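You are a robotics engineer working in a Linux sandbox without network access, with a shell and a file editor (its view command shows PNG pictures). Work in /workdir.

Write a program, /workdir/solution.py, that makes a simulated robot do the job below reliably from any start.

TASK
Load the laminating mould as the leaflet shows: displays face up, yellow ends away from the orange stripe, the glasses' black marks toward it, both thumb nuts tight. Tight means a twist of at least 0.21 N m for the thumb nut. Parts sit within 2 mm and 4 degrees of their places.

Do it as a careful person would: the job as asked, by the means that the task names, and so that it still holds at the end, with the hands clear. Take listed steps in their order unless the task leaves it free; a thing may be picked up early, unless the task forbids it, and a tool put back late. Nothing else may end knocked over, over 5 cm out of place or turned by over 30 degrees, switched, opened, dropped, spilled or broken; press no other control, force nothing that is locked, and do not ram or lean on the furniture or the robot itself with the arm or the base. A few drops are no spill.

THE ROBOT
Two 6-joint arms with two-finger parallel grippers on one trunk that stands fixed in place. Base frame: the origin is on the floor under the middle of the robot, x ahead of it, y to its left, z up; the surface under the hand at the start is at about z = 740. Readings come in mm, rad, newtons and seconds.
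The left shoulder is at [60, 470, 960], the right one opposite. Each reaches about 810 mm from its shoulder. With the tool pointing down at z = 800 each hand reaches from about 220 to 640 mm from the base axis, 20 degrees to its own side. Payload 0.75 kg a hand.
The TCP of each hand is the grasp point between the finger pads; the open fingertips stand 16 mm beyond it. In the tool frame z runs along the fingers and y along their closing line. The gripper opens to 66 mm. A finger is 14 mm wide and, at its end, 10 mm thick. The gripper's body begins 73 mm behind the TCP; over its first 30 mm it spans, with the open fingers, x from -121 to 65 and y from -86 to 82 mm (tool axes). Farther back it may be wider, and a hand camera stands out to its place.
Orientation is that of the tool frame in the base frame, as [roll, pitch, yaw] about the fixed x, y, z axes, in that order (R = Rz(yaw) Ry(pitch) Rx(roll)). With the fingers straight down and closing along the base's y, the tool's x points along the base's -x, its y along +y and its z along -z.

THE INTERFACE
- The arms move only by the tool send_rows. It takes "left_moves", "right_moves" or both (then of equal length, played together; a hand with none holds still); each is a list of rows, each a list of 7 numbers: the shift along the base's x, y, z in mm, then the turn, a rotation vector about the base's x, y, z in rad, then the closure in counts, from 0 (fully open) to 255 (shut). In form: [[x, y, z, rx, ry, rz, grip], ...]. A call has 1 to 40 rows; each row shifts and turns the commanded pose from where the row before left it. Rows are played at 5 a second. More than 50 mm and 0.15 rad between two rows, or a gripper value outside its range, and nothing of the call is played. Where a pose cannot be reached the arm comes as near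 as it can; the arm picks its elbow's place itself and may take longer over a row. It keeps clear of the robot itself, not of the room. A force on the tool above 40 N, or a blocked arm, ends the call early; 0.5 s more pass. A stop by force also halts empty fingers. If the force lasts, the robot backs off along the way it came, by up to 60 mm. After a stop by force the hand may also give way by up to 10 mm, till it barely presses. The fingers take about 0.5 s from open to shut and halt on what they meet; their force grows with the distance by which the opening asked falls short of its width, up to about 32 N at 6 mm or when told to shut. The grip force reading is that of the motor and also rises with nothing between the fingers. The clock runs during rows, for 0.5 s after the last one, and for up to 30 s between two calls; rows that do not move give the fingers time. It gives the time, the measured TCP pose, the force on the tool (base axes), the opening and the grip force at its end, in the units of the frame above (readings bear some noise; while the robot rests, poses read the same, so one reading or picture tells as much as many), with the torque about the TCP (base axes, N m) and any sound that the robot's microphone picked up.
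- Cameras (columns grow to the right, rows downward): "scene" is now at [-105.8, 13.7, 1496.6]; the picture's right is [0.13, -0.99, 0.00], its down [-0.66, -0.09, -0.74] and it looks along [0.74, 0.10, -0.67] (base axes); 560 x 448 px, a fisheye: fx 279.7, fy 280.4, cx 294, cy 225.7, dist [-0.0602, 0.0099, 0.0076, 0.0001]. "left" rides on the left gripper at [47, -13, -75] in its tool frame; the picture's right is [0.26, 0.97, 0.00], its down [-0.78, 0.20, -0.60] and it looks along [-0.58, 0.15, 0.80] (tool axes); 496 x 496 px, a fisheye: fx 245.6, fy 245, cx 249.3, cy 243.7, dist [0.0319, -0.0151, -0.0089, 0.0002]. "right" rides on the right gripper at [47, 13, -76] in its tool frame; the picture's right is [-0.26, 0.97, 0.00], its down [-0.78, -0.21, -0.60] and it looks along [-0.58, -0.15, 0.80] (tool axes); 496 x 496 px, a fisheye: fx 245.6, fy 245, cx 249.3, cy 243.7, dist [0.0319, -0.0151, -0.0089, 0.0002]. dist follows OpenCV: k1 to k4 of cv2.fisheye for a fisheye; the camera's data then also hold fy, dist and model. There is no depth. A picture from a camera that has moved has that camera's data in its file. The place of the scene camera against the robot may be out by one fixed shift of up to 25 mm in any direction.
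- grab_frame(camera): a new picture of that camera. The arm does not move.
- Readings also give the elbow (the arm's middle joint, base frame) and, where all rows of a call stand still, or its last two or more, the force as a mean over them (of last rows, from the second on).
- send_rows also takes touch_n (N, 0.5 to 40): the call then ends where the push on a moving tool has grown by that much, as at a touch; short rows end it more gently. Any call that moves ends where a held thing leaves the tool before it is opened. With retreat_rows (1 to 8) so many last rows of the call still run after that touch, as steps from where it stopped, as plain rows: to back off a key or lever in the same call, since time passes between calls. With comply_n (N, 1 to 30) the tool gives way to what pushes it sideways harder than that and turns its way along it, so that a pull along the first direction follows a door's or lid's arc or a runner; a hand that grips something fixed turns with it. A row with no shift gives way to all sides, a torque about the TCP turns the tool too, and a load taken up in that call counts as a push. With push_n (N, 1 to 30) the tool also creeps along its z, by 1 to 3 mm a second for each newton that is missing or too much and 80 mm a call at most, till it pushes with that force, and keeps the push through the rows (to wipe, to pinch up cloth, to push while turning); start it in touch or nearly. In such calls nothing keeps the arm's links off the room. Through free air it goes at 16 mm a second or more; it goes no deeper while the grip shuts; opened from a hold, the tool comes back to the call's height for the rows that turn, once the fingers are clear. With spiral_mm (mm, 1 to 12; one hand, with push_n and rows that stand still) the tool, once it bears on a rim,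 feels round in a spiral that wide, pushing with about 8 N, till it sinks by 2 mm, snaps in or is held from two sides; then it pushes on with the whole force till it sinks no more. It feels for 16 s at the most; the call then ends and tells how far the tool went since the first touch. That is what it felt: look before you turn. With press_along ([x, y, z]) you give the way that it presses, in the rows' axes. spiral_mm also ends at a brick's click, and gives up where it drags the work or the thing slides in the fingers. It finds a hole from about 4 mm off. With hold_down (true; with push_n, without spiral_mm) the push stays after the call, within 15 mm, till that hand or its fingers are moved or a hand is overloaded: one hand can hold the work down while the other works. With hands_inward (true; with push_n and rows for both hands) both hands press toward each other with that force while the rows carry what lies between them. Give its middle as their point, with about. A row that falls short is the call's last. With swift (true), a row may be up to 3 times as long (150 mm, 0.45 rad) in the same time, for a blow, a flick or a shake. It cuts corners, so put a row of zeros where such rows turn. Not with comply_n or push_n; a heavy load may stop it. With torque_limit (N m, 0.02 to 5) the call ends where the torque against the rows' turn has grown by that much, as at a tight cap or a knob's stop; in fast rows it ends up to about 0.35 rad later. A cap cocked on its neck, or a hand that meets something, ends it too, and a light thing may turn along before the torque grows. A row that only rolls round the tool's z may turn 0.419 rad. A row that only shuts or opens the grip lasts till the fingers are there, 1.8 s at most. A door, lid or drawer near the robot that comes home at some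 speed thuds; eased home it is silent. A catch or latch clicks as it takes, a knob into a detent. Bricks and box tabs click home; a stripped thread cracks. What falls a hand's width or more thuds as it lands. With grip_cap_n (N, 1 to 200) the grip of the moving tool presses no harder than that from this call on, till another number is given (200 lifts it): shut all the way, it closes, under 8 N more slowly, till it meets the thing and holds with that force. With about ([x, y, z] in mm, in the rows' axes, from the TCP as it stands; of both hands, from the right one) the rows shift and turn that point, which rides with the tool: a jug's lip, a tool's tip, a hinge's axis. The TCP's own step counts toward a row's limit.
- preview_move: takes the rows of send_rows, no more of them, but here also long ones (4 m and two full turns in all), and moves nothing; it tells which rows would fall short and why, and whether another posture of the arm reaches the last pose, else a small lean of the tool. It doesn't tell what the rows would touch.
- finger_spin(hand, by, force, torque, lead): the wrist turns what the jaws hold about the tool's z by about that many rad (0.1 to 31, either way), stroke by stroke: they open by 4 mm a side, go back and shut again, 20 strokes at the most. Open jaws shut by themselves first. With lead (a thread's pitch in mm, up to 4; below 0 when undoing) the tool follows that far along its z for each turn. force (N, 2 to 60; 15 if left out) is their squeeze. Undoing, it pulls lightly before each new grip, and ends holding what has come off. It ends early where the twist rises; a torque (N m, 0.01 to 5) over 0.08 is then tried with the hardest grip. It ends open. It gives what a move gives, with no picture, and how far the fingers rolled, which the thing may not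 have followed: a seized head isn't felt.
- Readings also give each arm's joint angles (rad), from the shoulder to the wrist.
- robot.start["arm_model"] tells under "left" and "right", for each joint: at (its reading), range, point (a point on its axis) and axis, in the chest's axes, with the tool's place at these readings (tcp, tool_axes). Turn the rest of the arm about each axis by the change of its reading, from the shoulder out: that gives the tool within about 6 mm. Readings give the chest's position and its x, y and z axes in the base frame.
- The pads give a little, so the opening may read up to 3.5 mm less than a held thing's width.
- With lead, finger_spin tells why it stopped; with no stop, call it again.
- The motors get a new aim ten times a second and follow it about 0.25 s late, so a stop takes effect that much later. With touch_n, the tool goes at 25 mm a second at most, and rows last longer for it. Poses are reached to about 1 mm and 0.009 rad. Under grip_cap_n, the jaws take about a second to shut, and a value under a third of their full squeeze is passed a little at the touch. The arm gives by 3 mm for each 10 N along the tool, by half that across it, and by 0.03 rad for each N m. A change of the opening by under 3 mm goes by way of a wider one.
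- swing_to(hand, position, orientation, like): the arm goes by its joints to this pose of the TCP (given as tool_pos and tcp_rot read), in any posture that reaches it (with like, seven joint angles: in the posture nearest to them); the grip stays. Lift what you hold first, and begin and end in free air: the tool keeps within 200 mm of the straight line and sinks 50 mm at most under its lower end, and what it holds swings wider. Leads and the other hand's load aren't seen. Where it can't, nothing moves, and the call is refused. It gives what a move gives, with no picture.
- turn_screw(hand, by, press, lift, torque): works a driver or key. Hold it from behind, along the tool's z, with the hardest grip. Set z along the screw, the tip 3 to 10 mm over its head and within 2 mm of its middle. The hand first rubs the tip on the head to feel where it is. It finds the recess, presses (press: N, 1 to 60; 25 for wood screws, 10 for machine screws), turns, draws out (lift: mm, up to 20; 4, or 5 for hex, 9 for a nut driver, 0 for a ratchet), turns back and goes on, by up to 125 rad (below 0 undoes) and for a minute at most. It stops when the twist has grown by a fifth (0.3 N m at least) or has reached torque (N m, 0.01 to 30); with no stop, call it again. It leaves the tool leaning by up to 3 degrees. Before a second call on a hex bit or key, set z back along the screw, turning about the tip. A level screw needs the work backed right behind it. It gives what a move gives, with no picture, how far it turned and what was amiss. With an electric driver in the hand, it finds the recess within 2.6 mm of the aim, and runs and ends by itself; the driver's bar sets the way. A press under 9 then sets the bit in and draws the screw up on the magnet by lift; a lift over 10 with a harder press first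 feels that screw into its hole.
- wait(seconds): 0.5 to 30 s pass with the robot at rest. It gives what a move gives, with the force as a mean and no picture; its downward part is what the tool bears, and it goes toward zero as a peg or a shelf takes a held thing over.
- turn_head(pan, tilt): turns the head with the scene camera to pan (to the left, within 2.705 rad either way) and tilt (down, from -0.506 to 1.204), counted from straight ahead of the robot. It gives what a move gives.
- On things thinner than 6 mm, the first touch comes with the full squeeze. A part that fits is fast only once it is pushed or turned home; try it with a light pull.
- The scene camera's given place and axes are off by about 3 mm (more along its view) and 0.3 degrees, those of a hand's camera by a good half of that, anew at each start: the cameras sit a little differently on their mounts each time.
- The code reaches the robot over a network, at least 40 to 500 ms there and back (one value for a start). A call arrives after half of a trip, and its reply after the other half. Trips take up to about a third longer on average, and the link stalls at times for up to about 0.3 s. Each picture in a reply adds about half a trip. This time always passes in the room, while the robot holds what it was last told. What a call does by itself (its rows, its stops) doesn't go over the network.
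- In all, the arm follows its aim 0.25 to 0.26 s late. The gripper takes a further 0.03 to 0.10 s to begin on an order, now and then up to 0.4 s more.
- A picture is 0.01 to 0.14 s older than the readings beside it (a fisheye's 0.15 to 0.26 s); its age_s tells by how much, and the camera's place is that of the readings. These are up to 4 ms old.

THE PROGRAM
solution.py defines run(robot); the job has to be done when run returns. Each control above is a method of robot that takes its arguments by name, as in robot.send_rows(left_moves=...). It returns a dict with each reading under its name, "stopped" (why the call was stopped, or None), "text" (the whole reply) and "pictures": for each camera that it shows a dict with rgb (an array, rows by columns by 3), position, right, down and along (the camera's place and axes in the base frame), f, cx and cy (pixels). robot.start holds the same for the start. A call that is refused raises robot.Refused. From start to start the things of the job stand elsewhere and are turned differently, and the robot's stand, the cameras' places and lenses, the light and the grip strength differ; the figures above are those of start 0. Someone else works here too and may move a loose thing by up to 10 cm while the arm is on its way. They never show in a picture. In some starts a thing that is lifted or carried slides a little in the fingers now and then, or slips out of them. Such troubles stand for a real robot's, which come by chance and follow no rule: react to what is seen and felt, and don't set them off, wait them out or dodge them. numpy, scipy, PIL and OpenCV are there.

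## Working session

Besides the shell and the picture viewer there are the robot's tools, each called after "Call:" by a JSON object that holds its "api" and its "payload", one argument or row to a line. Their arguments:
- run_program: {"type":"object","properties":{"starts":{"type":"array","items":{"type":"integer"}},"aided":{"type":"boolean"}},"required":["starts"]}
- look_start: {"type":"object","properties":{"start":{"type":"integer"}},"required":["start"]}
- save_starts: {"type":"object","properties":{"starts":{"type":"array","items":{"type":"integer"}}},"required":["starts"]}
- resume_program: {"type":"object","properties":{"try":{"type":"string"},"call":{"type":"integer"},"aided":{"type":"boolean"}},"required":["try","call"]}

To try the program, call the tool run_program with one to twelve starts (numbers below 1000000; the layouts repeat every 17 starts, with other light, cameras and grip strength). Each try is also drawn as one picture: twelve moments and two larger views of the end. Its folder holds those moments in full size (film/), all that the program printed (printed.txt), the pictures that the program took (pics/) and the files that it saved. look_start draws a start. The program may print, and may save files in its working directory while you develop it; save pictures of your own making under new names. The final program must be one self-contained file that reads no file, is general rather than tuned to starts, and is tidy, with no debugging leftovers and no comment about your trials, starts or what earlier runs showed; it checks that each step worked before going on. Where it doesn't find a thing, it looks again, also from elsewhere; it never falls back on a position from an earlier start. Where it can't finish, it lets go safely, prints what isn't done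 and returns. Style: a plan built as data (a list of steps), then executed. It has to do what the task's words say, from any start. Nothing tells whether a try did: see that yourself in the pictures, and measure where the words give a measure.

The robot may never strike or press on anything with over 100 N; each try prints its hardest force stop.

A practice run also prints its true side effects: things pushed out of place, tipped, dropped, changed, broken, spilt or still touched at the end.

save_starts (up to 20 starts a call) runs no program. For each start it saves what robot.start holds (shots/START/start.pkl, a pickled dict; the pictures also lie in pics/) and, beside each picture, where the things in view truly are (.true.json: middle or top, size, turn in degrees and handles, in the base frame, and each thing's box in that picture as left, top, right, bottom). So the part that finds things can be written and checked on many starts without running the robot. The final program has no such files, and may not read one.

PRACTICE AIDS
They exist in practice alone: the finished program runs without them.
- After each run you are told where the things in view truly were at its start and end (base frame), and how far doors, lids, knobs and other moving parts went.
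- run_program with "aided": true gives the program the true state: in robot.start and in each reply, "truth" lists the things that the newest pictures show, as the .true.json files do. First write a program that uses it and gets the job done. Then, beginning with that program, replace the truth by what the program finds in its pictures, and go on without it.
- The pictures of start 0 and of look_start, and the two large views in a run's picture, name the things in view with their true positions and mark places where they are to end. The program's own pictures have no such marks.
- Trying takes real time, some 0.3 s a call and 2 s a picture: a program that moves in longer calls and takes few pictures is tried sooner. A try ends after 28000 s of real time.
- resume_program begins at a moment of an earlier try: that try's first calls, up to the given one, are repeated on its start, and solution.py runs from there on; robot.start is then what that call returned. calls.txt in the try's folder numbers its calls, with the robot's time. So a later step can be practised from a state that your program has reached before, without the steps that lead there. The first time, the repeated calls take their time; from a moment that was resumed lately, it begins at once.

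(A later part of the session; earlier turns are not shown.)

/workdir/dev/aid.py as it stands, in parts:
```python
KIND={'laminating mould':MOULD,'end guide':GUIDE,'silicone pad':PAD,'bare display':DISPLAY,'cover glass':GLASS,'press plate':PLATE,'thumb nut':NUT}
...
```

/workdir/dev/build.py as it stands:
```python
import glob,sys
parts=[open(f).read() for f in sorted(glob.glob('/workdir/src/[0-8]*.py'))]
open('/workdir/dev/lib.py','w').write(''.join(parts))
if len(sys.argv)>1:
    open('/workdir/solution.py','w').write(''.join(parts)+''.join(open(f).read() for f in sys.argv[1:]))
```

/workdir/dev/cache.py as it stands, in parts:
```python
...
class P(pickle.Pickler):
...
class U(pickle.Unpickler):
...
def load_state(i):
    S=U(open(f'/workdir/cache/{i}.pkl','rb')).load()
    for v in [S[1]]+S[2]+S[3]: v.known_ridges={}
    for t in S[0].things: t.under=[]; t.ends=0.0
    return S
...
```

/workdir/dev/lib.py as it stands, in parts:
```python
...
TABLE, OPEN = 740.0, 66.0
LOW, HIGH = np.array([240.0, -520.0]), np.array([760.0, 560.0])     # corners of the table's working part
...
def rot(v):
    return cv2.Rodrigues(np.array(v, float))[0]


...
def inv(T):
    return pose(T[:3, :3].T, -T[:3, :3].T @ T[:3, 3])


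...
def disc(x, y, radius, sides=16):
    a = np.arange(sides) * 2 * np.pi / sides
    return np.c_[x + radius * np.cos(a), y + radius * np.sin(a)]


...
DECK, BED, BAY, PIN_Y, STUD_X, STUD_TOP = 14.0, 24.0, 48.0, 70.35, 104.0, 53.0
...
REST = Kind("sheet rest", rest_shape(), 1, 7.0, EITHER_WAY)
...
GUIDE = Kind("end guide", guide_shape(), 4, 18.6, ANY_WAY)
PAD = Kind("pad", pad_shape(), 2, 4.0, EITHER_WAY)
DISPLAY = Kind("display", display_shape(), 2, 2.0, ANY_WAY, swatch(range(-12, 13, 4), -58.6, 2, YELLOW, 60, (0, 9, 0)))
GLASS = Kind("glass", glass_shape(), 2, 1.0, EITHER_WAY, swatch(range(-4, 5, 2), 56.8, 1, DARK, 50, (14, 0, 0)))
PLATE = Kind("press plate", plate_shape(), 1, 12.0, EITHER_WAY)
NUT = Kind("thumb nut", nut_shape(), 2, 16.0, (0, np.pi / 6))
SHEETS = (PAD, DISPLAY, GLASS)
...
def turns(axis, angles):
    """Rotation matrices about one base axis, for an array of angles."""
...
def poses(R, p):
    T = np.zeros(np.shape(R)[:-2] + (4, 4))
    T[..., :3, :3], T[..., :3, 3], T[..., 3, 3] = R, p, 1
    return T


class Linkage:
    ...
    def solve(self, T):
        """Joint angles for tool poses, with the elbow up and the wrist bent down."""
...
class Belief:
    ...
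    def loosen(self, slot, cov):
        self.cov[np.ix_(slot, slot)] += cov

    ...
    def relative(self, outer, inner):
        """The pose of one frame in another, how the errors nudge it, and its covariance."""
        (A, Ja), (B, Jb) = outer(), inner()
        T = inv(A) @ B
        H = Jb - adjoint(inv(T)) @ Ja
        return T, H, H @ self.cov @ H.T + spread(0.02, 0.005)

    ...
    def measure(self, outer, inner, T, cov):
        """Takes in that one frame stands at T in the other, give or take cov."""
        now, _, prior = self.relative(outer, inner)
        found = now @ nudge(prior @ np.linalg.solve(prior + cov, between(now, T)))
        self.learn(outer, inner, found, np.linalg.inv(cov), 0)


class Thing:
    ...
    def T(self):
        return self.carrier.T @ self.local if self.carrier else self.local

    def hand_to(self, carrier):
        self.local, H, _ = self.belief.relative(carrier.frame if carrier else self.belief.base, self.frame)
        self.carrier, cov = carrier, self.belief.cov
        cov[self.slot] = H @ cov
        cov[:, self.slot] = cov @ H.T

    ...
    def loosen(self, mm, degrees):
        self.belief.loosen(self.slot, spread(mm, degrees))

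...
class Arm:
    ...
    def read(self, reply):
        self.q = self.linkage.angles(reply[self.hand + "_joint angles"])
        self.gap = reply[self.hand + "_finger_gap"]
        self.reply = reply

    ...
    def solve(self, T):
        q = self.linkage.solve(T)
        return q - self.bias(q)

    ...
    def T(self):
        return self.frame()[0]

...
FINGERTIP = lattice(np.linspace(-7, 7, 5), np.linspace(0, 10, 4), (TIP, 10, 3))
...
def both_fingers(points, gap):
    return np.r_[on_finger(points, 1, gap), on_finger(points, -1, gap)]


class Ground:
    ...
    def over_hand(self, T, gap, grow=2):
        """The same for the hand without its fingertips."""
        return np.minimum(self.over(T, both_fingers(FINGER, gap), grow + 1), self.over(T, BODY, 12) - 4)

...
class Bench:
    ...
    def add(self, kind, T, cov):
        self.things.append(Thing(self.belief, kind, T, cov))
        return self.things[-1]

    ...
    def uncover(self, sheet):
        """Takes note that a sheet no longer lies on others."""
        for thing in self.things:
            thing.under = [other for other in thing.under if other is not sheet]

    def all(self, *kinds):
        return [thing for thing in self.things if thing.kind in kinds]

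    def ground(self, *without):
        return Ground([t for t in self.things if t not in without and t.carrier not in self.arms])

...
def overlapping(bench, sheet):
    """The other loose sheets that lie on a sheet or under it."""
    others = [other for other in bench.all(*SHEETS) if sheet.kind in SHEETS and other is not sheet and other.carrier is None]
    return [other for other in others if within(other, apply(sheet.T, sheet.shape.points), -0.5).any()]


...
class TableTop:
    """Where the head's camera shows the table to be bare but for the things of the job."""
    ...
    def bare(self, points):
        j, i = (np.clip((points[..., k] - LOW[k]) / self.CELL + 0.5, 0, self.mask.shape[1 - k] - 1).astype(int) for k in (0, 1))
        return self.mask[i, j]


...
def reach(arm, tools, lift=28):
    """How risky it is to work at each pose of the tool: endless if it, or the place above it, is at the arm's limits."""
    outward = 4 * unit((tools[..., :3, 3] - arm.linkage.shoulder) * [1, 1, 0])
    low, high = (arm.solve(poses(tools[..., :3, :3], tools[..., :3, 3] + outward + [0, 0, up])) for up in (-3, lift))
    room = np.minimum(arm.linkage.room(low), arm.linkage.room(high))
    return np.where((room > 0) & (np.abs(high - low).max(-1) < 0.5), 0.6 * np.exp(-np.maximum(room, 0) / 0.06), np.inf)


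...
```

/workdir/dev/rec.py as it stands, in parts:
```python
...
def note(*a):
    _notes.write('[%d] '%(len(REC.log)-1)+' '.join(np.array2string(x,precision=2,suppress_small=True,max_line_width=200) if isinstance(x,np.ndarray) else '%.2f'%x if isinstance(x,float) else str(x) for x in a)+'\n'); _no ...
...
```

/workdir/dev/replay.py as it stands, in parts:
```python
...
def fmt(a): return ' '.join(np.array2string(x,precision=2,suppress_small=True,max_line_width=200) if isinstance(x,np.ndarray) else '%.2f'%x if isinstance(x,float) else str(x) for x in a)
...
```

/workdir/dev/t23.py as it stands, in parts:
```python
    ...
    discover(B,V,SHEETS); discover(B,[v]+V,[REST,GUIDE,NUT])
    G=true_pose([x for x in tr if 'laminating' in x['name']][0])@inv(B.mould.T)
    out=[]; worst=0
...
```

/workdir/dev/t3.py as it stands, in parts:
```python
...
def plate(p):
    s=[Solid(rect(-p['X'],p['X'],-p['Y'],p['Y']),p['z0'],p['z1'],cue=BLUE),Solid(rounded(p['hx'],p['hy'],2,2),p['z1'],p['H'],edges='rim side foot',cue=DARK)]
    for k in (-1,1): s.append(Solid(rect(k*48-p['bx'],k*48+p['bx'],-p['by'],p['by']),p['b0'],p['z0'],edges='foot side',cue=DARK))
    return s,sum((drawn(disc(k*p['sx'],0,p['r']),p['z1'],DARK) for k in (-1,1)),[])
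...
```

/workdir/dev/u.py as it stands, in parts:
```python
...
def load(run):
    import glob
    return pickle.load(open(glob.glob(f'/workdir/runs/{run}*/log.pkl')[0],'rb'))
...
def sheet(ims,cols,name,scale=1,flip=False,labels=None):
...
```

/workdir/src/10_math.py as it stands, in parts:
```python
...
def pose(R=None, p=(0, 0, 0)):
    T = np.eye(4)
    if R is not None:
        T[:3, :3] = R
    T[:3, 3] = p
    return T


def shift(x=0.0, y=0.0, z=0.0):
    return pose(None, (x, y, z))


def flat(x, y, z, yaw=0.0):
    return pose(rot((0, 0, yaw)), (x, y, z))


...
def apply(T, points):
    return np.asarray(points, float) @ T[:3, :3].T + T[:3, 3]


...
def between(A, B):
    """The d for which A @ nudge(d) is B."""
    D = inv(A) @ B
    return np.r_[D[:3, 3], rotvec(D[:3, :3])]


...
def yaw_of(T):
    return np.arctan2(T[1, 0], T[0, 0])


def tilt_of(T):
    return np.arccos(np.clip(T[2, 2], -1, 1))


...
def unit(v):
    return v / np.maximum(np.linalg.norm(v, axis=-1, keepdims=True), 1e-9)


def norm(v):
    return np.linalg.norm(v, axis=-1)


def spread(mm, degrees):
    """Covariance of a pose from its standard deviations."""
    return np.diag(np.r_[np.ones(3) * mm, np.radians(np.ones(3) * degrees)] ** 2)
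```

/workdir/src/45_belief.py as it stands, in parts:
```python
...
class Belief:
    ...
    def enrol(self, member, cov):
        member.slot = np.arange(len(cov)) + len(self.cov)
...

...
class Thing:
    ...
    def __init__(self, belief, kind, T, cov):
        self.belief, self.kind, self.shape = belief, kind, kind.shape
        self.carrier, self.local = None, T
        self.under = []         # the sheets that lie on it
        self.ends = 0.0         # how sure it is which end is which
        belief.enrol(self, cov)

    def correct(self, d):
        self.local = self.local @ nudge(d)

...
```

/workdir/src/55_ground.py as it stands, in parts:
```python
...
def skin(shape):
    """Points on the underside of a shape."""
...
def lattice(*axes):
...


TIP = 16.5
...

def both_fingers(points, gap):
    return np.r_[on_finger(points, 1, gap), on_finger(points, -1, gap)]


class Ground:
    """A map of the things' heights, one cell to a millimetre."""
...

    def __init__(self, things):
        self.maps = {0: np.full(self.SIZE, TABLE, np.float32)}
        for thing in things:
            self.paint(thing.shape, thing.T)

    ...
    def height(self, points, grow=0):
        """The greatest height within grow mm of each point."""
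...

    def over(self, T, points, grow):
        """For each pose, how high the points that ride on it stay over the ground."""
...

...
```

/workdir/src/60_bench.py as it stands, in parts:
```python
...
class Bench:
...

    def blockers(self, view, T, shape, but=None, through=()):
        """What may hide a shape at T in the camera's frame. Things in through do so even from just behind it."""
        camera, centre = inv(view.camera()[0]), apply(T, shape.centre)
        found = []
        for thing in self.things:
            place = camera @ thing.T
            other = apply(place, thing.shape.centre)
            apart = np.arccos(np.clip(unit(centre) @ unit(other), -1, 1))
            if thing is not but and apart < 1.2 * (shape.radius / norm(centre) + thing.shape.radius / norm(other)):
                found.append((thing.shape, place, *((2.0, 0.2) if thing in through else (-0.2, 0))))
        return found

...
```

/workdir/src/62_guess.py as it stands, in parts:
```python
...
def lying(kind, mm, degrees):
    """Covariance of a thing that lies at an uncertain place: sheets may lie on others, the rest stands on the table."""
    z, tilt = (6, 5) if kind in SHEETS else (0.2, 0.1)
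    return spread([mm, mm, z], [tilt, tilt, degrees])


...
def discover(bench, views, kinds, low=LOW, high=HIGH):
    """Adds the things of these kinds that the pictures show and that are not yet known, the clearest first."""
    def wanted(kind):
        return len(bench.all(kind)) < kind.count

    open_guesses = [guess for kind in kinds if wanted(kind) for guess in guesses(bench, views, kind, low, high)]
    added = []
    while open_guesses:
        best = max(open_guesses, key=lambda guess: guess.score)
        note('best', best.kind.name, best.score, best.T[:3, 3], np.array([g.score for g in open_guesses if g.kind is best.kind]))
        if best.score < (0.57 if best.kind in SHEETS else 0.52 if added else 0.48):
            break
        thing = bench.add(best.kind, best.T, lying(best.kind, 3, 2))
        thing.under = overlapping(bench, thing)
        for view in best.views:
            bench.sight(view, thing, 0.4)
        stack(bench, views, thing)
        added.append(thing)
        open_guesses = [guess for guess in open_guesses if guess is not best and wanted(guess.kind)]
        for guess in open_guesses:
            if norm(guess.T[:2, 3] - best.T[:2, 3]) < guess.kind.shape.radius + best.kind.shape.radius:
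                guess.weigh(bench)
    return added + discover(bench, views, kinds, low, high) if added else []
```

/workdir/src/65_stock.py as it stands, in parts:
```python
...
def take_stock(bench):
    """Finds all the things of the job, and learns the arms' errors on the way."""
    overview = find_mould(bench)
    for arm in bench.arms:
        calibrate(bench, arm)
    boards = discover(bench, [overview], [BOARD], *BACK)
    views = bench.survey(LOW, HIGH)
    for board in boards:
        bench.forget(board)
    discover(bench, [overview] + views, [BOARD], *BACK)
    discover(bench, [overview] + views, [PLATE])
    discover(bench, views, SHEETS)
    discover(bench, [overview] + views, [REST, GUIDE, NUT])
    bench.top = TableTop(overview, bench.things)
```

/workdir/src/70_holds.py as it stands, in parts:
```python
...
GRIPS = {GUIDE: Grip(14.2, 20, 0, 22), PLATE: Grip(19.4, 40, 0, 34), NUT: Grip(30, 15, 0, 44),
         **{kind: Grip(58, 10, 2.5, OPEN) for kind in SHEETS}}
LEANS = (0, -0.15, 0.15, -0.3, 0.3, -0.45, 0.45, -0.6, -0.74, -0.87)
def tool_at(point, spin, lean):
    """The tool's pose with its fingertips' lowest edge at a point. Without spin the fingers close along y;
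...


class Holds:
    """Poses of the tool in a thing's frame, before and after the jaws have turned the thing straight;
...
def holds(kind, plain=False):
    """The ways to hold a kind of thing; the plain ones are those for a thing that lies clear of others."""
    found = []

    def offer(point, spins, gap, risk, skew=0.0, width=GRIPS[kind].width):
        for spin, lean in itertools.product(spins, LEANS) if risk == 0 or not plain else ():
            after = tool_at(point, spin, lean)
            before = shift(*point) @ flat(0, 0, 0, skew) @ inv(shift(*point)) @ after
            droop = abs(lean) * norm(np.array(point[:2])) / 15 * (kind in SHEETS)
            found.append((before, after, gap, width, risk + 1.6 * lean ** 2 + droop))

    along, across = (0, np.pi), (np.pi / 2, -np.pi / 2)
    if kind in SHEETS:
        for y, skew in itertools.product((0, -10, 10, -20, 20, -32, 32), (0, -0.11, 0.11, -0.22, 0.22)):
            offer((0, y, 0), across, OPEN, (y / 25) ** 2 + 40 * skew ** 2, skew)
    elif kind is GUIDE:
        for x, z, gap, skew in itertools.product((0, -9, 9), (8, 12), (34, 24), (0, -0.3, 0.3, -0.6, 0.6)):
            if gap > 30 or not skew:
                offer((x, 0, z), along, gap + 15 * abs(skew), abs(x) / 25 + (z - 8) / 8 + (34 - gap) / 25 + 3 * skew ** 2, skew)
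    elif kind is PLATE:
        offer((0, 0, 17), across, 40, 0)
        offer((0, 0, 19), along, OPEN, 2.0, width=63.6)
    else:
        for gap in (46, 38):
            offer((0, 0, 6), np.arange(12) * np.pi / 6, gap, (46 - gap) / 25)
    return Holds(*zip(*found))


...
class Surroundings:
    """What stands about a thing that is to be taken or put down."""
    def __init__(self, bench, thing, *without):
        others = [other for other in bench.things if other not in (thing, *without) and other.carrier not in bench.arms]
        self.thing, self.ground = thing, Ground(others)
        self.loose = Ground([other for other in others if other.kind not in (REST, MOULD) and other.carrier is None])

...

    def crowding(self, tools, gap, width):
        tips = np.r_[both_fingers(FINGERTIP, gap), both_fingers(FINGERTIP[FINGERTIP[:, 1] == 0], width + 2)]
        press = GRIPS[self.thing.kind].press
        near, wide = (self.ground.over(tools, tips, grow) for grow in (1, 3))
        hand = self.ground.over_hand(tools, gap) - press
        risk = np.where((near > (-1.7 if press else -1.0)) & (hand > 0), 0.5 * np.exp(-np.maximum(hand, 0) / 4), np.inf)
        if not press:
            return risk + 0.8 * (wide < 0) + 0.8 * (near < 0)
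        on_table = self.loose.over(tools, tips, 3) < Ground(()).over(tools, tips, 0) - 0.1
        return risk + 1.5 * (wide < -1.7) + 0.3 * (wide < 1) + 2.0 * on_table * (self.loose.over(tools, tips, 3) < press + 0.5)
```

```bash
cd /workdir && export OMP_NUM_THREADS=1 OPENBLAS_NUM_THREADS=1 && python - <<'EOF'
s=open('src/55_ground.py').read()
s=s.replace('''    def __init__(self, things):
        self.maps = {0: np.full(self.SIZE, TABLE, np.float32)}''','''    def __init__(self, things, floor=TABLE):
        self.maps = {0: np.full(self.SIZE, floor, np.float32)}''')
open('src/55_ground.py','w').write(s)
s=open('src/70_holds.py').read()
s=s.replace("and other.carrier is None])","and other.carrier is None], 0)")
s=s.replace('''        on_table = self.loose.over(tools, tips, 3) < Ground(()).over(tools, tips, 0) - 0.1
        return risk + 1.5 * (wide < -1.7) + 0.3 * (wide < 1) + 2.0 * on_table * (self.loose.over(tools, tips, 3) < press + 0.5)
''','''        return risk + 1.5 * (wide < -1.7) + 0.3 * (wide < 1) + 2.0 * (self.loose.over(tools, tips, 2) < press + 0.5)
''')
open('src/70_holds.py','w').write(s)
EOF
cat > src/72_routes.py <<'EOF'

# ---------------------------------------------------------------- routes: which hand, which hold, and which stops on the way

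STOP_RISK = 2.0


def free_spots(bench, around, count=350):
    """Poses in which the thing would stand firmly and clear of others: on the table, the sheet rest or the press plate."""
    kind, draw = around.thing.kind, bench.random.uniform
    places = np.c_[draw(LOW, HIGH, (6000, 2)), np.zeros(6000)]
    places = places[bench.top.bare(places) & (around.loose.height(places, 18) == 0)]
    spots, under = poses(turns(2, draw(-np.pi, np.pi, len(places))), places), skin(kind.shape)
    points = np.float32(under @ np.swapaxes(spots[:, :3, :3], 1, 2) + places[:, None])
    spots[:, 2, 3] = z = (around.ground.height(points, 3) - under[:, 2]).max(1)
    touching = around.ground.height(points) - under[:, 2] > z[:, None] - 0.7
    firm = np.ones(len(spots), bool)
    for way in disc(0, 0, 1, 8):
        extent = under[:, :2] @ way
        firm &= np.where(touching, extent, 0).max(1) >= min(11, 0.9 * extent[under[:, 2] == 0].max())
    off_mould = Ground([bench.mould], 0).height(points, 12).max(1) == 0
    on_plate = (kind is NUT) & (np.abs(z - TABLE - 43) < 2)
    clear = bench.top.bare(points).all(1) & (around.loose.height(points, 18).max(1) == 0) & (off_mould | on_plate)
    return spots[firm & clear][:count]


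@dataclass
class Leg:
    """One carry: the hand, its hold, and where it puts the thing."""
    risk: float
    arm: Arm
    hold: Holds
    to: np.ndarray          # None for the goal


class Routes:
    """The ways in which a thing can get to a goal, with up to two stops at which the hold or the hand is changed."""

    def __init__(self, bench, thing, *without):
        self.bench, self.thing, self.kind = bench, thing, thing.kind
        self.around = Surroundings(bench, thing, *without)
        self.plain = holds(self.kind, True)

    @functools.cached_property
    def spots(self):
        return free_spots(self.bench, self.around)

    @functools.cached_property
    def at_spots(self):
        return {arm: self.setting(arm, self.spots, self.plain) for arm in self.bench.arms}

    def setting(self, arm, places, held):
        """The risk of putting the thing down, for each place and each hold."""
        gap = np.minimum(GRIPS[self.kind].release - GRIPS[self.kind].width + held.width, OPEN)
        return self.around.risk(arm, places[:, None] @ held.after, gap, held.width)

    def finishing(self, arm, goals, held):
        """The same for the goals, where the hand should be upright: for a nut it has to be."""
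        lean = np.arccos(np.clip(-held.after[:, 2, 2], -1, 1))
        risk = self.setting(arm, shift(z=3) @ goals, held) + 2.5 * lean ** 2
        return np.where((lean > 0.12) & (self.kind is NUT), np.inf, risk)

    def remaining(self, goals):
        """For each spot, the risk of getting from it to a goal."""
        left = np.full(len(self.spots), np.inf)
        for _ in range(2):
            ways = []
            for arm, at in self.at_spots.items():
                onward = np.minimum(self.finishing(arm, goals, self.plain).min(0), (at + left[:, None]).min(0, initial=np.inf))
                ways.append((at + self.plain.risk + onward).min(1))
            left = STOP_RISK + np.minimum(*ways)
        return left

    def takings(self, arm, T=None):
        """The better holds in which a hand can take the thing where it lies, each with its whole risk."""
        offered = holds(self.kind)
        risk = offered.risk + self.around.risk(arm, (self.thing.T if T is None else T) @ offered.before, offered.gap, offered.width)
        order = np.argsort(risk)[:np.isfinite(risk).sum()]
        order = order[np.sort(np.unique(offered.after[order, :3, :3].round(3).reshape(len(order), 9), axis=0, return_index=True)[1])]
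        found = offered[order]
        found.risk = risk[order]
        return found

    def best(self, goals, arms=None, aside=False):
        """The first leg of the best route, or None. With aside it ends at a stop, wherever the goals are."""
        carrier, legs = self.thing.carrier, []
        if carrier in self.bench.arms:
            held = inv(self.thing.local)
            choices = {carrier: Holds([held], [held], [OPEN], [carrier.held_width], [0.0])}
        else:
            choices = {arm: self.takings(arm) for arm in arms or self.bench.arms}
        choices = {arm: held for arm, held in choices.items() if len(held.risk)}
        for arm, held in choices.items() if not aside else ():
            risk = held.risk + self.finishing(arm, goals, held).min(0)
            legs.append(Leg(risk.min(), arm, held[risk.argmin()], None))
        least = min((held.risk.min() for held in choices.values()), default=np.inf)
        if min((leg.risk for leg in legs), default=np.inf) > least + STOP_RISK + 0.5 and len(self.spots):
            left = np.minimum(self.remaining(goals), 50 if aside or carrier in self.bench.arms else np.inf)
            for arm, held in choices.items():
                risk = held.risk + self.setting(arm, self.spots, held) + left[:, None] + norm(self.spots[:, None, :2, 3] - self.thing.T[:2, 3]) / 1500
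                spot, hold = np.unravel_index(risk.argmin(), risk.shape)
                legs.append(Leg(risk.min(), arm, held[hold], self.spots[spot]))
        return min((leg for leg in legs if leg.risk < np.inf), key=lambda leg: leg.risk, default=None)
EOF
python dev/build.py; cd dev; cat > t29.py <<'EOF'
from cache import *
from scipy.optimize import linear_sum_assignment
STEPS=[(GUIDE,[[flat(sx*BAY,sy*PIN_Y,DECK,np.pi*(sy>0))] for sx in (-1,1) for sy in (1,-1)]),
 (PAD,[[flat(s*BAY,0,24,y) for y in (0,np.pi)] for s in (-1,1)]),(DISPLAY,[[flat(s*BAY,0,28)] for s in (-1,1)]),(GLASS,[[flat(s*BAY,0,30)] for s in (-1,1)]),
 (PLATE,[[flat(0,0,31,y) for y in (0,np.pi)]]),(NUT,[[flat(s*STUD_X,0,50,y) for y in np.arange(12)*np.pi/6] for s in (-1,1)])]
def desc(t,leg):
    H=leg.hold.after; lean=np.arcsin(H[2,0]); sk=np.degrees(norm(between(leg.hold.before,H)[3:])); p=apply(H,[0,0,TIP])
    return '%s%.1f/%.1f'%(leg.arm.hand[0].upper(),leg.hold.risk,leg.risk)+('l%.2f'%lean if abs(lean)>.01 else '')+('s%d'%sk if sk>1 else '')+('>(%d,%d,%d)'%tuple(leg.to[:3,3]-[0,0,740]) if leg.to is not None else '')
for i in [int(a) for a in sys.argv[1:] if a.isdigit()]:
    B,v,cv,V,tr=U(open(f'/workdir/cache/f{i}.pkl','rb')).load(); B.top=TableTop(v,B.things); t0=time.process_time(); out=[]
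    for kind,places in STEPS:
        places=[B.mould.T@np.array(p) for p in places]
        while places:
            things=[t for t in B.all(kind) if t.carrier is None]
            R=[Routes(B,t,*t.under) for t in things]
            legs=[[r.best(p) for p in places] for r in R]
            C=np.array([[l.risk if l else 40 for l in row] for row in legs])
            a,b=min(zip(*linear_sum_assignment(C)),key=lambda ab:C[ab]+10*len(things[ab[0]].under))
            t=things[a]; g=places.pop(b); s=kind.name.split()[-1][:3]+'(%d,%d)'%tuple(t.T[:2,3]); n=0
            def clear(t):
                global s
                for u in list(t.under):
                    if u in t.under:
                        clear(u); leg=Routes(B,u).best(B.mould.T@np.array([p for k,ps in STEPS if k is u.kind for q in ps for p in q]),aside=True)
                        s+=' park '+u.kind.name[:3]+(desc(u,leg) if leg else ' NONE'); B.uncover(u)
                        if leg: u.local=leg.to
            clear(t)
            while True:
                leg=Routes(B,t).best(g); B.uncover(t); n+=1
                if leg is None: s+=' NONE'; break
                s+=' '+desc(t,leg)
                if leg.to is None or n>4: break
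                t.local=leg.to
            t.local=g[0]; t.hand_to(B.mould)
            if 'v' in sys.argv or n>1 or leg is None or leg.risk>2.5 or 'park' in s: out.append(s)
    print(i,'%.0fs'%(time.process_time()-t0),' | '.join(out),flush=True)
EOF
(python t29.py 0 1 2 3 4 5 6 7 > /tmp/a.txt 2>&1 &  python t29.py 8 9 10 11 12 13 15 16 > /tmp/b.txt 2>&1; wait); cat /tmp/a.txt /tmp/b.txt
```

```text
0 14s pad(600,300) NONE | dis(577,-26) R1.7/2.6l-0.60s6 | gla(647,-120) R1.9/4.8l-0.74s6>(477,-281,0) R0.3/0.3 | gla(596,-136) NONE | nut(553,-285) R0.0/2.2>(338,-18,43) L0.0/0.0
1 13s gui(611,-82) R3.1/5.4l-0.87s34>(324,-52,0) L0.1/0.1l-0.15 | dis(664,381) park glaL0.2/2.2l0.30>(548,298,11) NONE | nut(627,-163) R0.4/2.6l-0.45>(323,75,43) L0.0/0.0
2 14s pad(640,305) NONE | dis(608,7) R3.8/5.8l-0.87 | nut(615,-148) R0.4/2.6l0.45>(319,-10,43) L0.0/0.0
3 25s gui(500,-124) R0.0/2.2>(332,4,0) L0.0/0.0 | gui(664,-91) R1.4/3.8l-0.74s17>(373,-38,0) L0.1/0.2l0.15 | dis(557,85) L3.4/4.0l-0.45 | dis(623,241) park gla NONE L4.4/5.4l-0.60 | gla(563,106) L3.4/4.3l-0.60s12 | gla(618,194) NONE | nut(436,-46) R0.0/2.1>(349,0,0) L0.0/0.0 | nut(489,-213) R0.0/2.2>(296,-14,0) L0.0/0.0
4 20s pad(642,295) park glaL0.2/2.3l0.15>(553,401,10) L0.9/1.5l0.45 | dis(598,63) park glaL4.0/6.2l-0.74s12>(521,243,10) NONE | nut(634,-257) R0.2/2.2l-0.30>(584,-294,0) R0.0/0.0 | nut(613,-147) R0.4/2.6l0.45>(371,-3,43) L0.0/0.0
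5 7s pad(603,158) NONE | dis(558,-98) park gla NONE R3.5/3.7l0.30 | gla(621,-157) NONE | gla(623,-117) NONE
6 19s pad(591,69) L3.9/5.4l-0.60 | dis(573,-8) L1.8/2.7l-0.60 | dis(664,137) NONE | gla(651,-73) NONE | nut(524,-238) R0.0/2.2>(319,-44,43) L0.0/0.0
7 14s gui(702,-175) R1.6/2.6l-0.60s17 | pad(592,296) park glaL2.3/4.3l0.15>(509,293,10) L0.2/0.4l-0.30 | dis(563,8) R3.3/4.2l-0.60s12 | dis(666,107) NONE | nut(527,-224) R0.0/2.2>(347,-22,43) L0.0/0.0
8 8s pad(612,317) NONE | dis(608,-122) R3.7/4.4l-0.45s6 | dis(665,126) L6.8/9.1l-0.74s12>(528,278,11) L0.0/0.2l0.15 | gla(540,59) L1.0/5.1l-0.60>(513,-36,11) R1.1/1.6l-0.45s6
9 12s dis(492,-44) R8.7/9.7l-0.45s12 | dis(524,-48) park gla NONE NONE | nut(620,-109) R0.6/2.8l-0.60>(355,-4,43) L0.0/0.0
10 13s dis(593,8) R2.6/4.5l-0.87s6 | dis(593,164) NONE | nut(617,-205) R0.2/2.4l-0.30>(308,-35,43) L0.0/0.0
11 19s pad(617,280) park gla NONE NONE | pad(647,415) NONE | dis(579,-46) park glaL2.3/4.6l-0.74s6>(536,131,11) R1.8/3.2l-0.74s6 | nut(683,-179) R0.7/3.1l-0.60>(339,1,43) L0.0/0.0
12 15s dis(625,64) park glaL5.3/7.5l-0.74s12>(541,223,10) L1.2/2.2l-0.60 | gla(657,-91) NONE | nut(671,-257) R0.4/2.7l0.45>(334,-10,43) L0.0/0.0
13 15s dis(547,1) park glaL4.9/7.1l-0.30s12>(557,315,10) L1.7/2.3l-0.45 | nut(616,156) L0.4/2.4l-0.45>(519,161,11) L0.0/0.0
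15 15s dis(607,-23) L5.4/7.8l-0.87s6>(547,347,11) L0.0/0.0 | dis(658,166) NONE | gla(584,6) R1.4/2.8l-0.74 | gla(639,316) NONE | nut(654,-140) R0.7/2.9l-0.60>(334,98,43) L0.0/0.0
16 17s pad(550,77) L1.6/2.5l-0.60s6 | pad(608,439) NONE | dis(637,192) L1.8/4.0l-0.74s6>(553,294,10) L0.0/0.1 | dis(632,-25) NONE | nut(657,-218) R0.4/2.6l-0.45>(371,-3,43) L0.0/0.0
```

```bash
cd /workdir/dev && export OMP_NUM_THREADS=1 OPENBLAS_NUM_THREADS=1 && cat > t30.py <<'EOF'
from cache import *
exec(open('aid.py').read().split('def P(')[0])
for i in [int(a) for a in sys.argv[1:] if a.isdigit()]:
    B,v,cv,V,tr=U(open(f'/workdir/cache/f{i}.pkl','rb')).load()
    for t in B.all(*SHEETS):
        x=min((x for x in tr if KIND.get(x['name']) is t.kind),key=lambda x:norm(np.array(x['centre'][:2])-t.T[:2,3]))
        others=[o for o in B.all(*SHEETS) if o is not t and (o in t.under or SHEETS.index(o.kind)<SHEETS.index(t.kind) and not overlapping(B,t).count(o))]
        S=Surroundings(B,t,*others,*B.all(GUIDE)); H=holds(t.kind); best=None
        for a in B.arms:
            T=t.T@H.before; r=reach(a,T); ok=np.flatnonzero(r<np.inf)
            if not len(ok): continue
            tips=np.r_[both_fingers(FINGERTIP,66),both_fingers(FINGERTIP[FINGERTIP[:,1]==0],60)]
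            near=S.ground.over(T[ok],tips,1); hand=S.ground.over_hand(T[ok],66)
            sc=H.risk[ok]+np.maximum(-near-1,0)+np.maximum(3-hand,0); k=sc.argmin()
            if best is None or sc[k]<best[0]: best=(sc[k],a.hand[0],H.risk[ok[k]],near[k],hand[k],np.arcsin(H.after[ok[k],2,0]))
        up=t.T[:3,:3].T@[0,0,1]
        if best is None or best[0]>2 or best[3]<-1.7: print(i,t.kind.name,t.T[:2,3].round(),'dz %.1f'%(apply(t.T,t.shape.centre)[2]-x['centre'][2]),'z',x['centre'][2]-740,'tilt',x['tilt'],'roll %.0f pitch %.0f'%(np.degrees(up[0]),np.degrees(up[1])),fmt(best) if best else 'unreachable')
EOF
python t30.py 0 1 2 3 4 5 6 7 8 9 10 11 12 13 15 16
```

```text
0 pad [601. 300.] dz -3.0 z 11.0 tilt 17 roll -16 pitch 0 5.13 l 0.04 -6.090637 11.93158 0.15
0 glass [ 596. -137.] dz 0.1 z 13.0 tilt 8 roll -6 pitch 4 unreachable
1 display [536. 210.] dz -1.8 z 14.0 tilt 0 roll -0 pitch -0 1.10 l 0.04 -2.0651855 14.1875 -0.15
1 display [664. 381.] dz -2.7 z 1.0 tilt 0 roll 1 pitch -0 5.10 l 2.72 -3.3764038 9.511963 -0.45
2 pad [640. 305.] dz -3.5 z 9.0 tilt 15 roll 16 pitch 1 unreachable
2 display [609.   7.] dz -1.4 z 12.0 tilt 10 roll -8 pitch -6 3.01 r 3.01 4.616211 4.3823853 -0.87
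3 glass [619. 194.] dz 0.4 z 12.0 tilt 7 roll 7 pitch 1 unreachable
3 glass [563. 107.] dz -1.0 z 12.0 tilt 0 roll 0 pitch -0 2.51 l 2.51 -0.47045898 11.017029 -0.60
4 display [598.  63.] dz 0.1 z 12.0 tilt 0 roll 2 pitch -0 8.53 r 4.71 0.5469971 -0.8200073 -0.87
5 pad [596. 244.] dz -1.0 z 12.0 tilt 17 roll -15 pitch 3 1.11 l 0.30 -1.8157349 14.06958 -0.15
5 glass [ 622. -158.] dz 0.6 z 15.0 tilt 9 roll 6 pitch 7 unreachable
5 glass [ 623. -117.] dz 0.4 z 12.0 tilt 0 roll 0 pitch -0 unreachable
6 pad [592.  69.] dz -1.7 z 13.0 tilt 0 roll 1 pitch 0 1.46 l 0.32 -2.1380005 11.351929 -0.45
6 display [664. 137.] dz -1.6 z 1.0 tilt 0 roll 1 pitch -0 11.24 l 3.89 -2.5115356 -2.8391113 -0.87
6 glass [651. -73.] dz -0.1 z 3.0 tilt 3 roll -4 pitch 1 unreachable
7 display [667. 107.] dz 0.3 z 1.0 tilt 0 roll 1 pitch -0 unreachable
8 pad [613. 317.] dz -0.2 z 9.0 tilt 13 roll -15 pitch -0 3.26 l 0.00 -4.257202 12.148926 0.00
8 display [ 608. -122.] dz -1.4 z 9.0 tilt 7 roll -6 pitch 5 2.91 r 2.91 0.36236572 17.056824 -0.30
8 display [666. 126.] dz -0.6 z 1.0 tilt 0 roll -1 pitch 0 6.06 l 6.03 -1.0317383 8.198914 -0.74
9 pad [578. 444.] dz -1.8 z 4.0 tilt 3 roll -4 pitch -2 1.45 l 0.30 -2.1567383 14.435181 -0.15
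9 display [493. -45.] dz -0.5 z 14.0 tilt 1 roll 0 pitch -0 3.17 r 2.12 -2.0462646 3.7199097 0.00
9 glass [514. -57.] dz 0.3 z 12.0 tilt 0 roll -1 pitch 0 8.69 r 3.41 -6.2855225 5.2961426 -0.45
9 display [524. -48.] dz 0.1 z 14.0 tilt 1 roll -12 pitch -6 4.50 r 2.91 -2.5945435 7.7817383 -0.30
10 display [594. 165.] dz -3.5 z 11.0 tilt 8 roll 3 pitch 8 2.73 l 0.58 -3.156067 8.098694 -0.60
11 pad [648. 416.] dz 0.3 z 8.0 tilt 11 roll -13 pitch 0 2.06 l 0.00 -3.0584106 13.469299 0.00
11 display [515. 149.] dz -0.3 z 12.0 tilt 17 roll -17 pitch 1 1.26 l 0.04 -2.2247314 13.661194 -0.15
12 pad [555. 401.] dz -1.1 z 10.0 tilt 12 roll -12 pitch -2 1.21 l 0.30 -1.9094849 16.865051 0.15
12 glass [657. -91.] dz 1.2 z 3.0 tilt 4 roll 4 pitch -0 unreachable
12 glass [585.  58.] dz 0.3 z 14.0 tilt 2 roll 1 pitch 2 2.81 l 2.81 1.5791016 11.436035 -0.74
13 glass [502.  15.] dz -0.4 z 14.0 tilt 8 roll -8 pitch -3 2.98 l 0.78 -3.203064 16.05072 0.15
15 glass [640. 316.] dz 1.9 z 10.0 tilt 13 roll -13 pitch -2 unreachable
15 display [659. 166.] dz -0.2 z 7.0 tilt 11 roll -12 pitch -2 unreachable
16 pad [608. 439.] dz -0.7 z 5.0 tilt 5 roll -7 pitch 0 2.20 l 0.30 -2.9065552 13.608826 -0.15
16 display [633. -25.] dz -4.9 z 12.0 tilt 0 roll 1 pitch -0 unreachable
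```

```bash
cd /workdir && export OMP_NUM_THREADS=1 OPENBLAS_NUM_THREADS=1
python - <<'EOF'
s=open('src/55_ground.py').read()
s=s.replace('''def both_fingers(''','''SHEET_FACE = lattice(np.linspace(-28.7, 28.7, 29), np.linspace(-62.7, 62.7, 41), (0,))
SHEET_FACE = SHEET_FACE[norm(np.maximum(np.abs(SHEET_FACE[:, :2]) - [22.6, 56.6], 0)) < 6.4]


def both_fingers(''')
s+='''
    def resting(self, T, stiffness=30):
        """The pose near T in which a sheet lies on the ground; stiffness keeps its tilt near that of T."""
        points = apply(T, SHEET_FACE)
        rises = np.float32(np.c_[self.height(points) - T[2, 3], T[:2, 3] - points[:, :2]])
        start = slope = -T[:2, 2] / T[2, 2]
        for step in (0.025, 0.006, 0.0015):
            slopes = slope + step * lattice(range(-4, 5), range(-4, 5))
            heights = (np.float32(np.c_[np.ones(len(slopes)), slopes]) @ rises.T).max(1)
            best = (heights + stiffness * norm(slopes - start) ** 2).argmin()
            slope = slopes[best]
        return pose(rot(np.cross(T[:3, 2], unit(np.r_[-slope, 1]))) @ T[:3, :3], T[:3, 3] + [0, 0, heights[best]])
'''
open('src/55_ground.py','w').write(s)

s=open('src/60_bench.py').read()
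s=s.replace('''    def blockers(self''','''    def covers(self, sheet):
        """The sheets that lie on one, and those on them."""
        found = list(sheet.under)
        for cover in found:
            found += [other for other in cover.under if other not in found and other is not sheet]
        return found

    def lay(self, sheet):
        """Takes in that a loose sheet rests on what is under it, if that agrees with what was seen."""
        above = [other for other in self.all(*SHEETS) if other.carrier is None and sheet not in other.under and other is not sheet]
        T = self.ground(sheet, *above).resting(sheet.T)
        noise = spread([30, 30, 0.7], [1.0, 0.6, 30])
        d, cov = between(sheet.T, T), self.belief.relative(self.belief.base, sheet.frame)[2]
        note('  lay', sheet.kind.name, d[2:5] * [1, 57, 57], d @ np.linalg.solve(cov + noise, d))
        if d @ np.linalg.solve(cov + noise, d) < 25:
            self.belief.measure(self.belief.base, sheet.frame, T, noise)

    def blockers(self''')
open('src/60_bench.py','w').write(s)

s=open('src/70_holds.py').read()
s=s.replace('''    def offer(point, spins, gap, risk, skew=0.0, width=GRIPS[kind].width):
        for spin, lean in itertools.product(spins, LEANS) if risk == 0 or not plain else ():
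            after = tool_at(point, spin, lean)
''','''    def offer(point, spins, gap, risk, skew=0.0, roll=0.0, width=GRIPS[kind].width):
        for spin, lean in itertools.product(spins, LEANS) if risk <= (0 if plain else 3.5) else ():
            after = pose(turns(1, roll), (0, 0, -29 * abs(roll))) @ tool_at(point, spin, lean)
''')
s=s.replace('''        for y, skew in itertools.product((0, -10, 10, -20, 20, -32, 32), (0, -0.11, 0.11, -0.22, 0.22)):
            offer((0, y, 0), across, OPEN, (y / 25) ** 2 + 40 * skew ** 2, skew)
''','''        for y, skew, roll in itertools.product((0, -10, 10, -20, 20, -32, 32), (0, -0.11, 0.11, -0.22, 0.22), (0, -0.06, 0.06, -0.12, 0.12)):
            offer((0, y, 0), across, OPEN, (y / 25) ** 2 + 40 * skew ** 2 + 80 * roll ** 2, skew, roll)
''')
a=s.index('    def crowding')
s=s[:a]+'''    def crowding(self, tools, gap, width):
        kind = self.thing.kind
        tips = np.r_[both_fingers(FINGERTIP, gap), both_fingers(FINGERTIP, width)]
        near, wide = (self.ground.over(tools, tips, grow) for grow in (1, 3))
        hand = self.ground.over_hand(tools, gap) - GRIPS[kind].press
        risk = np.where(hand > 0, 0.5 * np.exp(-np.maximum(hand, 0) / 4), np.inf)
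        if kind not in SHEETS:
            return np.where(near > -1, risk + 0.8 * (wide < 0) + 0.8 * (near < 0), np.inf)
        bite = kind.height + np.minimum(self.ground.over(tools, both_fingers(FINGERTIP, width + 1), 1), near + 1.5)
        risk += np.interp(bite, (0, 1, 3), (3, 0.5, 0)) + 1.0 * (kind.height + wide < -1.5)
        return np.where(bite > -0.2, risk + 2.0 * (self.loose.over(tools, tips, 2) < GRIPS[kind].press + 0.5), np.inf)
'''
open('src/70_holds.py','w').write(s)
s=open('src/65_stock.py').read()
s=s.replace('''    bench.top = Table''','''    for sheet in sorted(bench.all(*SHEETS), key=lambda sheet: -len(bench.covers(sheet))):
        sheet.loosen([0, 0, 2], [1.5, 1.5, 0])
        bench.lay(sheet)
    bench.top = Table''')
open('src/65_stock.py','w').write(s)
EOF
python dev/build.py; cd dev; cat > t31.py <<'EOF'
from cache import *
exec(open('aid.py').read().split('def P(')[0])
E=[]
for i in [int(a) for a in sys.argv[1:] if a.isdigit()]:
    B,v,cv,V,tr=U(open(f'/workdir/cache/f{i}.pkl','rb')).load(); out=[]
    for t in sorted(B.all(*SHEETS), key=lambda s: -len(B.covers(s))):
        x=min((x for x in tr if KIND.get(x['name']) is t.kind),key=lambda x:norm(np.array(x['centre'][:2])-t.T[:2,3]))
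        err=lambda:np.array([apply(t.T,t.shape.centre)[2]-x['centre'][2],np.degrees(tilt_of(t.T))-x['tilt']])
        a=err(); t.loosen([0,0,2],[1.5,1.5,0]); B.lay(t); b=err(); E.append(np.r_[a,b])
        if abs(b[0])>1.2 or abs(b[1])>1.5: out.append(fmt([t.kind.name,t.T[:2,3].round(),x['centre'][2]-740,x['tilt'],a,b]))
    print(i,out)
print(np.sqrt((np.array(E)**2).mean(0)),np.median(abs(np.array(E)),0))
EOF
python t31.py 0 1 2 3 4 5 6 7 8 9 10 11 12 13 15 16
```

```text
0 ['glass [ 596. -137.] 13.00 8 [ 0.08 -0.32] [-1.33 -6.19]', 'glass [ 647. -120.] 7.00 8 [ 1.01 -0.54] [ 1.75 -0.74]', 'pad [601. 301.] 11.00 17 [-2.95 -0.48] [-1.69 -1.51]']
1 ['glass [553. 182.] 12.00 0 [0.71 0.64] [-0.26  5.15]', 'pad [541. 431.] 13.00 0 [-1.1   1.46] [-1.37  0.72]', 'pad [589.  85.] 12.00 7 [-0.5  -1.96] [ 2.11 -5.84]', 'display [535. 210.] 14.00 0 [-1.78  0.32] [1.49 3.42]']
2 ['pad [641. 305.] 9.00 15 [-3.48  1.55] [-1.23 -1.64]']
3 ['display [557.  85.] 14.00 0 [-2.62  0.97] [-1.35  0.34]']
4 ['display [569. 244.] 12.00 0 [-1.97  2.68] [-0.62  4.7 ]', 'pad [642. 296.] 9.00 7 [-0.43  1.46] [-0.75  4.63]', 'display [598.  63.] 12.00 0 [0.06 1.89] [0.3  2.08]', 'glass [591. -16.] 13.00 4 [ 0.75 -0.02] [1.41 0.82]']
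5 ['glass [ 623. -117.] 12.00 0 [0.38 0.4 ] [-2.37  6.29]', 'display [559. -99.] 14.00 2 [-1.03 -0.65] [ 2.82 -0.97]', 'display [ 601. -217.] 12.00 0 [-0.8   1.13] [-0.13  3.49]']
6 []
7 []
8 []
9 ['glass [512.  34.] 14.00 3 [0.94 0.27] [-1.87 -2.51]', 'display [525. -48.] 14.00 1 [ 0.05 12.54] [1.7  6.52]', 'glass [514. -57.] 12.00 0 [0.32 0.56] [3.52 6.37]', 'display [493. -45.] 14.00 1 [-0.41 -0.81] [3.24 4.6 ]']
10 []
11 ['pad [648. 415.] 8.00 11 [0.3  1.68] [-2.85 -4.6 ]']
12 ['display [625.  65.] 12.00 0 [-0.27  1.01] [-0.01  3.1 ]', 'glass [585.  57.] 14.00 2 [0.28 0.02] [1.39 0.77]']
13 ['display [547.   2.] 10.00 9 [-1.37  2.72] [-0.07  2.08]', 'glass [502.  15.] 14.00 8 [-0.44  0.36] [0.97 2.1 ]']
15 ['glass [639. 316.] 10.00 13 [1.94 0.25] [-0.16  1.83]']
16 ['glass [635. 117.] 12.00 0 [1.7  0.32] [-0.92  5.18]', 'glass [564. 153.] 13.00 3 [ 1.63 -0.47] [ 2.69 -0.15]', 'pad [608. 439.] 5.00 5 [-0.77  1.91] [-1.36 -1.63]', 'pad [551.  78.] 15.00 3 [ 0.6  -1.09] [3.96 0.72]', 'display [633. -25.] 12.00 0 [-4.84  1.36] [0.51 2.26]']
[1.47978539 1.62131989 1.11701461 2.1005111 ] [0.8543483  0.57124648 0.50121467 0.4682614 ]
```

```bash
cd /workdir && export OMP_NUM_THREADS=1 OPENBLAS_NUM_THREADS=1 && sed -i 's/T = self.ground(sheet, \*above).resting(sheet.T)/T = self.ground(sheet, *above).resting(sheet.T, 400)/; s/def resting(self, T, stiffness=30)/def resting(self, T, stiffness)/' src/60_bench.py src/55_ground.py && python dev/build.py && cd dev && python t31.py 0 1 2 3 4 5 6 7 8 9 10 11 12 13 15 16; cat > t32.py <<'EOF'
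from cache import *
exec(open('aid.py').read().split('def P(')[0])
E={}
for i in (0,1,2,3,4,5,6,7,8,10,11,12,13,15,16):
    B,v,cv,V,tr=U(open(f'/workdir/cache/f{i}.pkl','rb')).load()
    for t in B.all(*SHEETS):
        x=min((x for x in tr if KIND.get(x['name']) is t.kind),key=lambda x:norm(np.array(x['centre'][:2])-t.T[:2,3]))
        E.setdefault(t.kind.name,[]).append(apply(t.T,t.shape.centre)[2]-x['centre'][2])
    print(i,[ (round(t.T[2,3]-740,1),round(np.degrees(tilt_of(t.T)),2)) for t in B.all(REST)],[(x['size'],x['foot_top_z']) for x in tr if 'rest' in x['name']][:1])
for k in E: print(k,np.mean(E[k]),np.std(E[k]))
EOF
python t32.py
```

```text
0 ['pad [601. 301.] 11.00 17 [-2.96 -0.48] [-1.68 -1.32]']
1 ['pad [541. 431.] 13.00 0 [-1.1   1.46] [-1.36  0.74]', 'pad [589.  85.] 12.00 7 [-0.5  -1.97] [ 3.45 -4.5 ]']
2 ['pad [519. 391.] 13.00 0 [-4.21  1.69] [-1.13  1.65]']
3 ['pad [556. 492.] 10.00 9 [-1.07  1.99] [0.7  1.58]', 'display [557.  85.] 14.00 0 [-2.62  0.97] [-1.33  0.39]']
4 ['display [569. 244.] 12.00 0 [-1.97  2.68] [-0.44  2.63]', 'pad [642. 296.] 9.00 7 [-0.43  1.45] [0.9  2.32]']
5 ['glass [ 623. -117.] 12.00 0 [0.38 0.4 ] [-1.43  0.89]', 'display [ 601. -217.] 12.00 0 [-0.82  1.13] [-1.22  0.39]']
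6 []
7 []
8 []
9 ['glass [512.  34.] 14.00 3 [0.94 0.27] [-1.66 -1.55]', 'display [524. -50.] 14.00 1 [ 0.05 12.54] [ 4.58 10.3 ]']
10 []
11 []
12 []
13 ['display [547.   2.] 10.00 9 [-1.37  2.72] [0.38 2.38]']
15 []
16 ['display [633. -25.] 12.00 0 [-4.87  1.36] [0.51 1.6 ]']
[1.48133432 1.62122417 0.84124637 1.38995572] [0.8572075  0.57119067 0.37981517 0.37775946]
0 [(np.float64(-0.0), np.float64(0.11))] [([516.0, 110.0, 11.0], [740.0, 751.0])]
1 [(np.float64(0.1), np.float64(0.74))] [([516.0, 110.0, 11.0], [740.0, 751.0])]
2 [(np.float64(-0.1), np.float64(0.26))] [([516.0, 110.0, 11.0], [740.0, 751.0])]
3 [(np.float64(0.4), np.float64(0.28))] [([516.0, 110.0, 11.0], [740.0, 751.0])]
4 [(np.float64(0.1), np.float64(0.19))] [([516.0, 110.0, 11.0], [740.0, 751.0])]
5 [(np.float64(0.1), np.float64(0.65))] [([516.0, 110.0, 11.0], [740.0, 751.0])]
6 [(np.float64(0.2), np.float64(0.13))] [([516.0, 110.0, 11.0], [740.0, 751.0])]
7 [(np.float64(0.2), np.float64(0.21))] [([516.0, 110.0, 11.0], [740.0, 751.0])]
8 [(np.float64(0.3), np.float64(0.17))] [([516.0, 110.0, 11.0], [740.0, 751.0])]
10 [(np.float64(0.0), np.float64(0.31))] [([516.0, 110.0, 11.0], [740.0, 751.0])]
11 [(np.float64(0.5), np.float64(0.31))] [([516.0, 110.0, 11.0], [740.0, 751.0])]
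12 [(np.float64(0.0), np.float64(0.19))] [([516.0, 110.0, 11.0], [740.0, 751.0])]
13 [(np.float64(-0.0), np.float64(0.19))] [([516.0, 110.0, 11.0], [740.0, 751.0])]
15 [(np.float64(0.2), np.float64(0.15))] [([516.0, 110.0, 11.0], [740.0, 751.0])]
16 [(np.float64(0.4), np.float64(0.4))] [([516.0, 110.0, 11.0], [740.0, 751.0])]
glass 0.4799693654392968 0.9051382378087751
pad -1.0162991482447714 1.347553502077217
display -1.2192012110393686 1.1929237157726194
```

```bash
cd /workdir && export OMP_NUM_THREADS=1 OPENBLAS_NUM_THREADS=1 && python - <<'EOF'
s=open('src/62_guess.py').read()
s=s.replace("z, tilt = (6, 5) if kind in SHEETS else (0.2, 0.1)","z, tilt = (6, 5) if kind in SHEETS else (0.2, 0.02)")
s=s.replace('''        thing = bench.add(best.kind, best.T, lying(best.kind, 3, 2))''','''        T = best.T if best.kind in SHEETS else flat(*best.T[:2, 3], TABLE, yaw_of(best.T))
        thing = bench.add(best.kind, T, lying(best.kind, 3, 2))''')
open('src/62_guess.py','w').write(s)
s=open('src/45_belief.py').read()
s=s.replace('''        belief.enrol(self, cov)

    def correct(self, d):
        self.local''','''        self.fresh = False      # whether it was seen from close by since it last moved
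        self.misses = 0         # how often a hand has failed to take it
        belief.enrol(self, cov)

    def correct(self, d):
        self.local''')
open('src/45_belief.py','w').write(s)
s=open('dev/t23.py').read()
s=s.replace("    G=true_pose","    for t in sorted(B.all(*SHEETS), key=lambda s: -len(B.covers(s))): t.loosen([0,0,2],[1.5,1.5,0]); B.lay(t)\n    B.top=TableTop(v,B.things)\n    G=true_pose")
open('dev/t23.py','w').write(s)
s=open('dev/cache.py').read()
s=s.replace("t.ends=0.0","t.ends=0.0; t.fresh=False; t.misses=0")
open('dev/cache.py','w').write(s)
EOF
python dev/build.py; cd dev; (python t23.py 0 1 2 3 4 5 6 7 z > /tmp/a.txt 2>&1 &  python t23.py 8 9 10 11 12 13 15 16 z > /tmp/b.txt 2>&1; wait); cut -c1-230 /tmp/a.txt /tmp/b.txt
```

```text
0 boards 2 worst 2.0 t 2 23 low ['thumb nut 0.60', 'sheet rest 0.58'] []
1 boards 2 worst 3.5 t 2 23 low ['end guide 0.59', 'end guide 0.55'] []
2 boards 2 worst 2.2 t 2 19 low [] ['pad dz -0.1 dt 1.5']
3 boards 2 worst 7.3 t 2 24 low ['glass 0.49', 'sheet rest 0.60'] ['FLIP glass']
4 boards 2 worst 6.3 t 2 21 low ['sheet rest 0.55'] ['pad dz 1.1 dt 2.4', 'display dz -0.2 dt 2.7']
5 boards 2 worst 4.9 t 2 21 low [] ['pad dz -0.6 dt -1.5', 'pad dz -0.8 dt 1.7', 'FLIP glass']
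6 boards 2 worst 5.3 t 2 26 low ['sheet rest 0.58', 'end guide 0.56', 'end guide 0.55', 'end guide 0.52', 'end guide 0.51', 'end guide 0.59'] []
7 boards 2 worst 5.7 t 2 19 low ['end guide 0.58', 'end guide 0.57'] []
8 boards 2 worst 2.8 t 2 27 low [] []
9 boards 2 worst 2.2 t 2 29 low ['display 0.47', 'thumb nut 0.55'] []
10 boards 2 worst 3.5 t 3 22 low [] ['FLIP glass']
11 boards 2 worst 4.8 t 2 19 low [] []
12 boards 2 worst 2.8 t 2 19 low [] []
13 boards 2 worst 3.3 t 2 20 low ['end guide 0.58', 'end guide 0.57', 'end guide 0.55'] ['display dz -0.3 dt 2.2']
15 boards 2 worst 4.7 t 2 20 low ['end guide 0.57'] []
16 boards 2 worst 4.0 t 2 20 low ['end guide 0.56', 'end guide 0.55', 'end guide 0.54'] ['display dz -0.4 dt 1.6']
```

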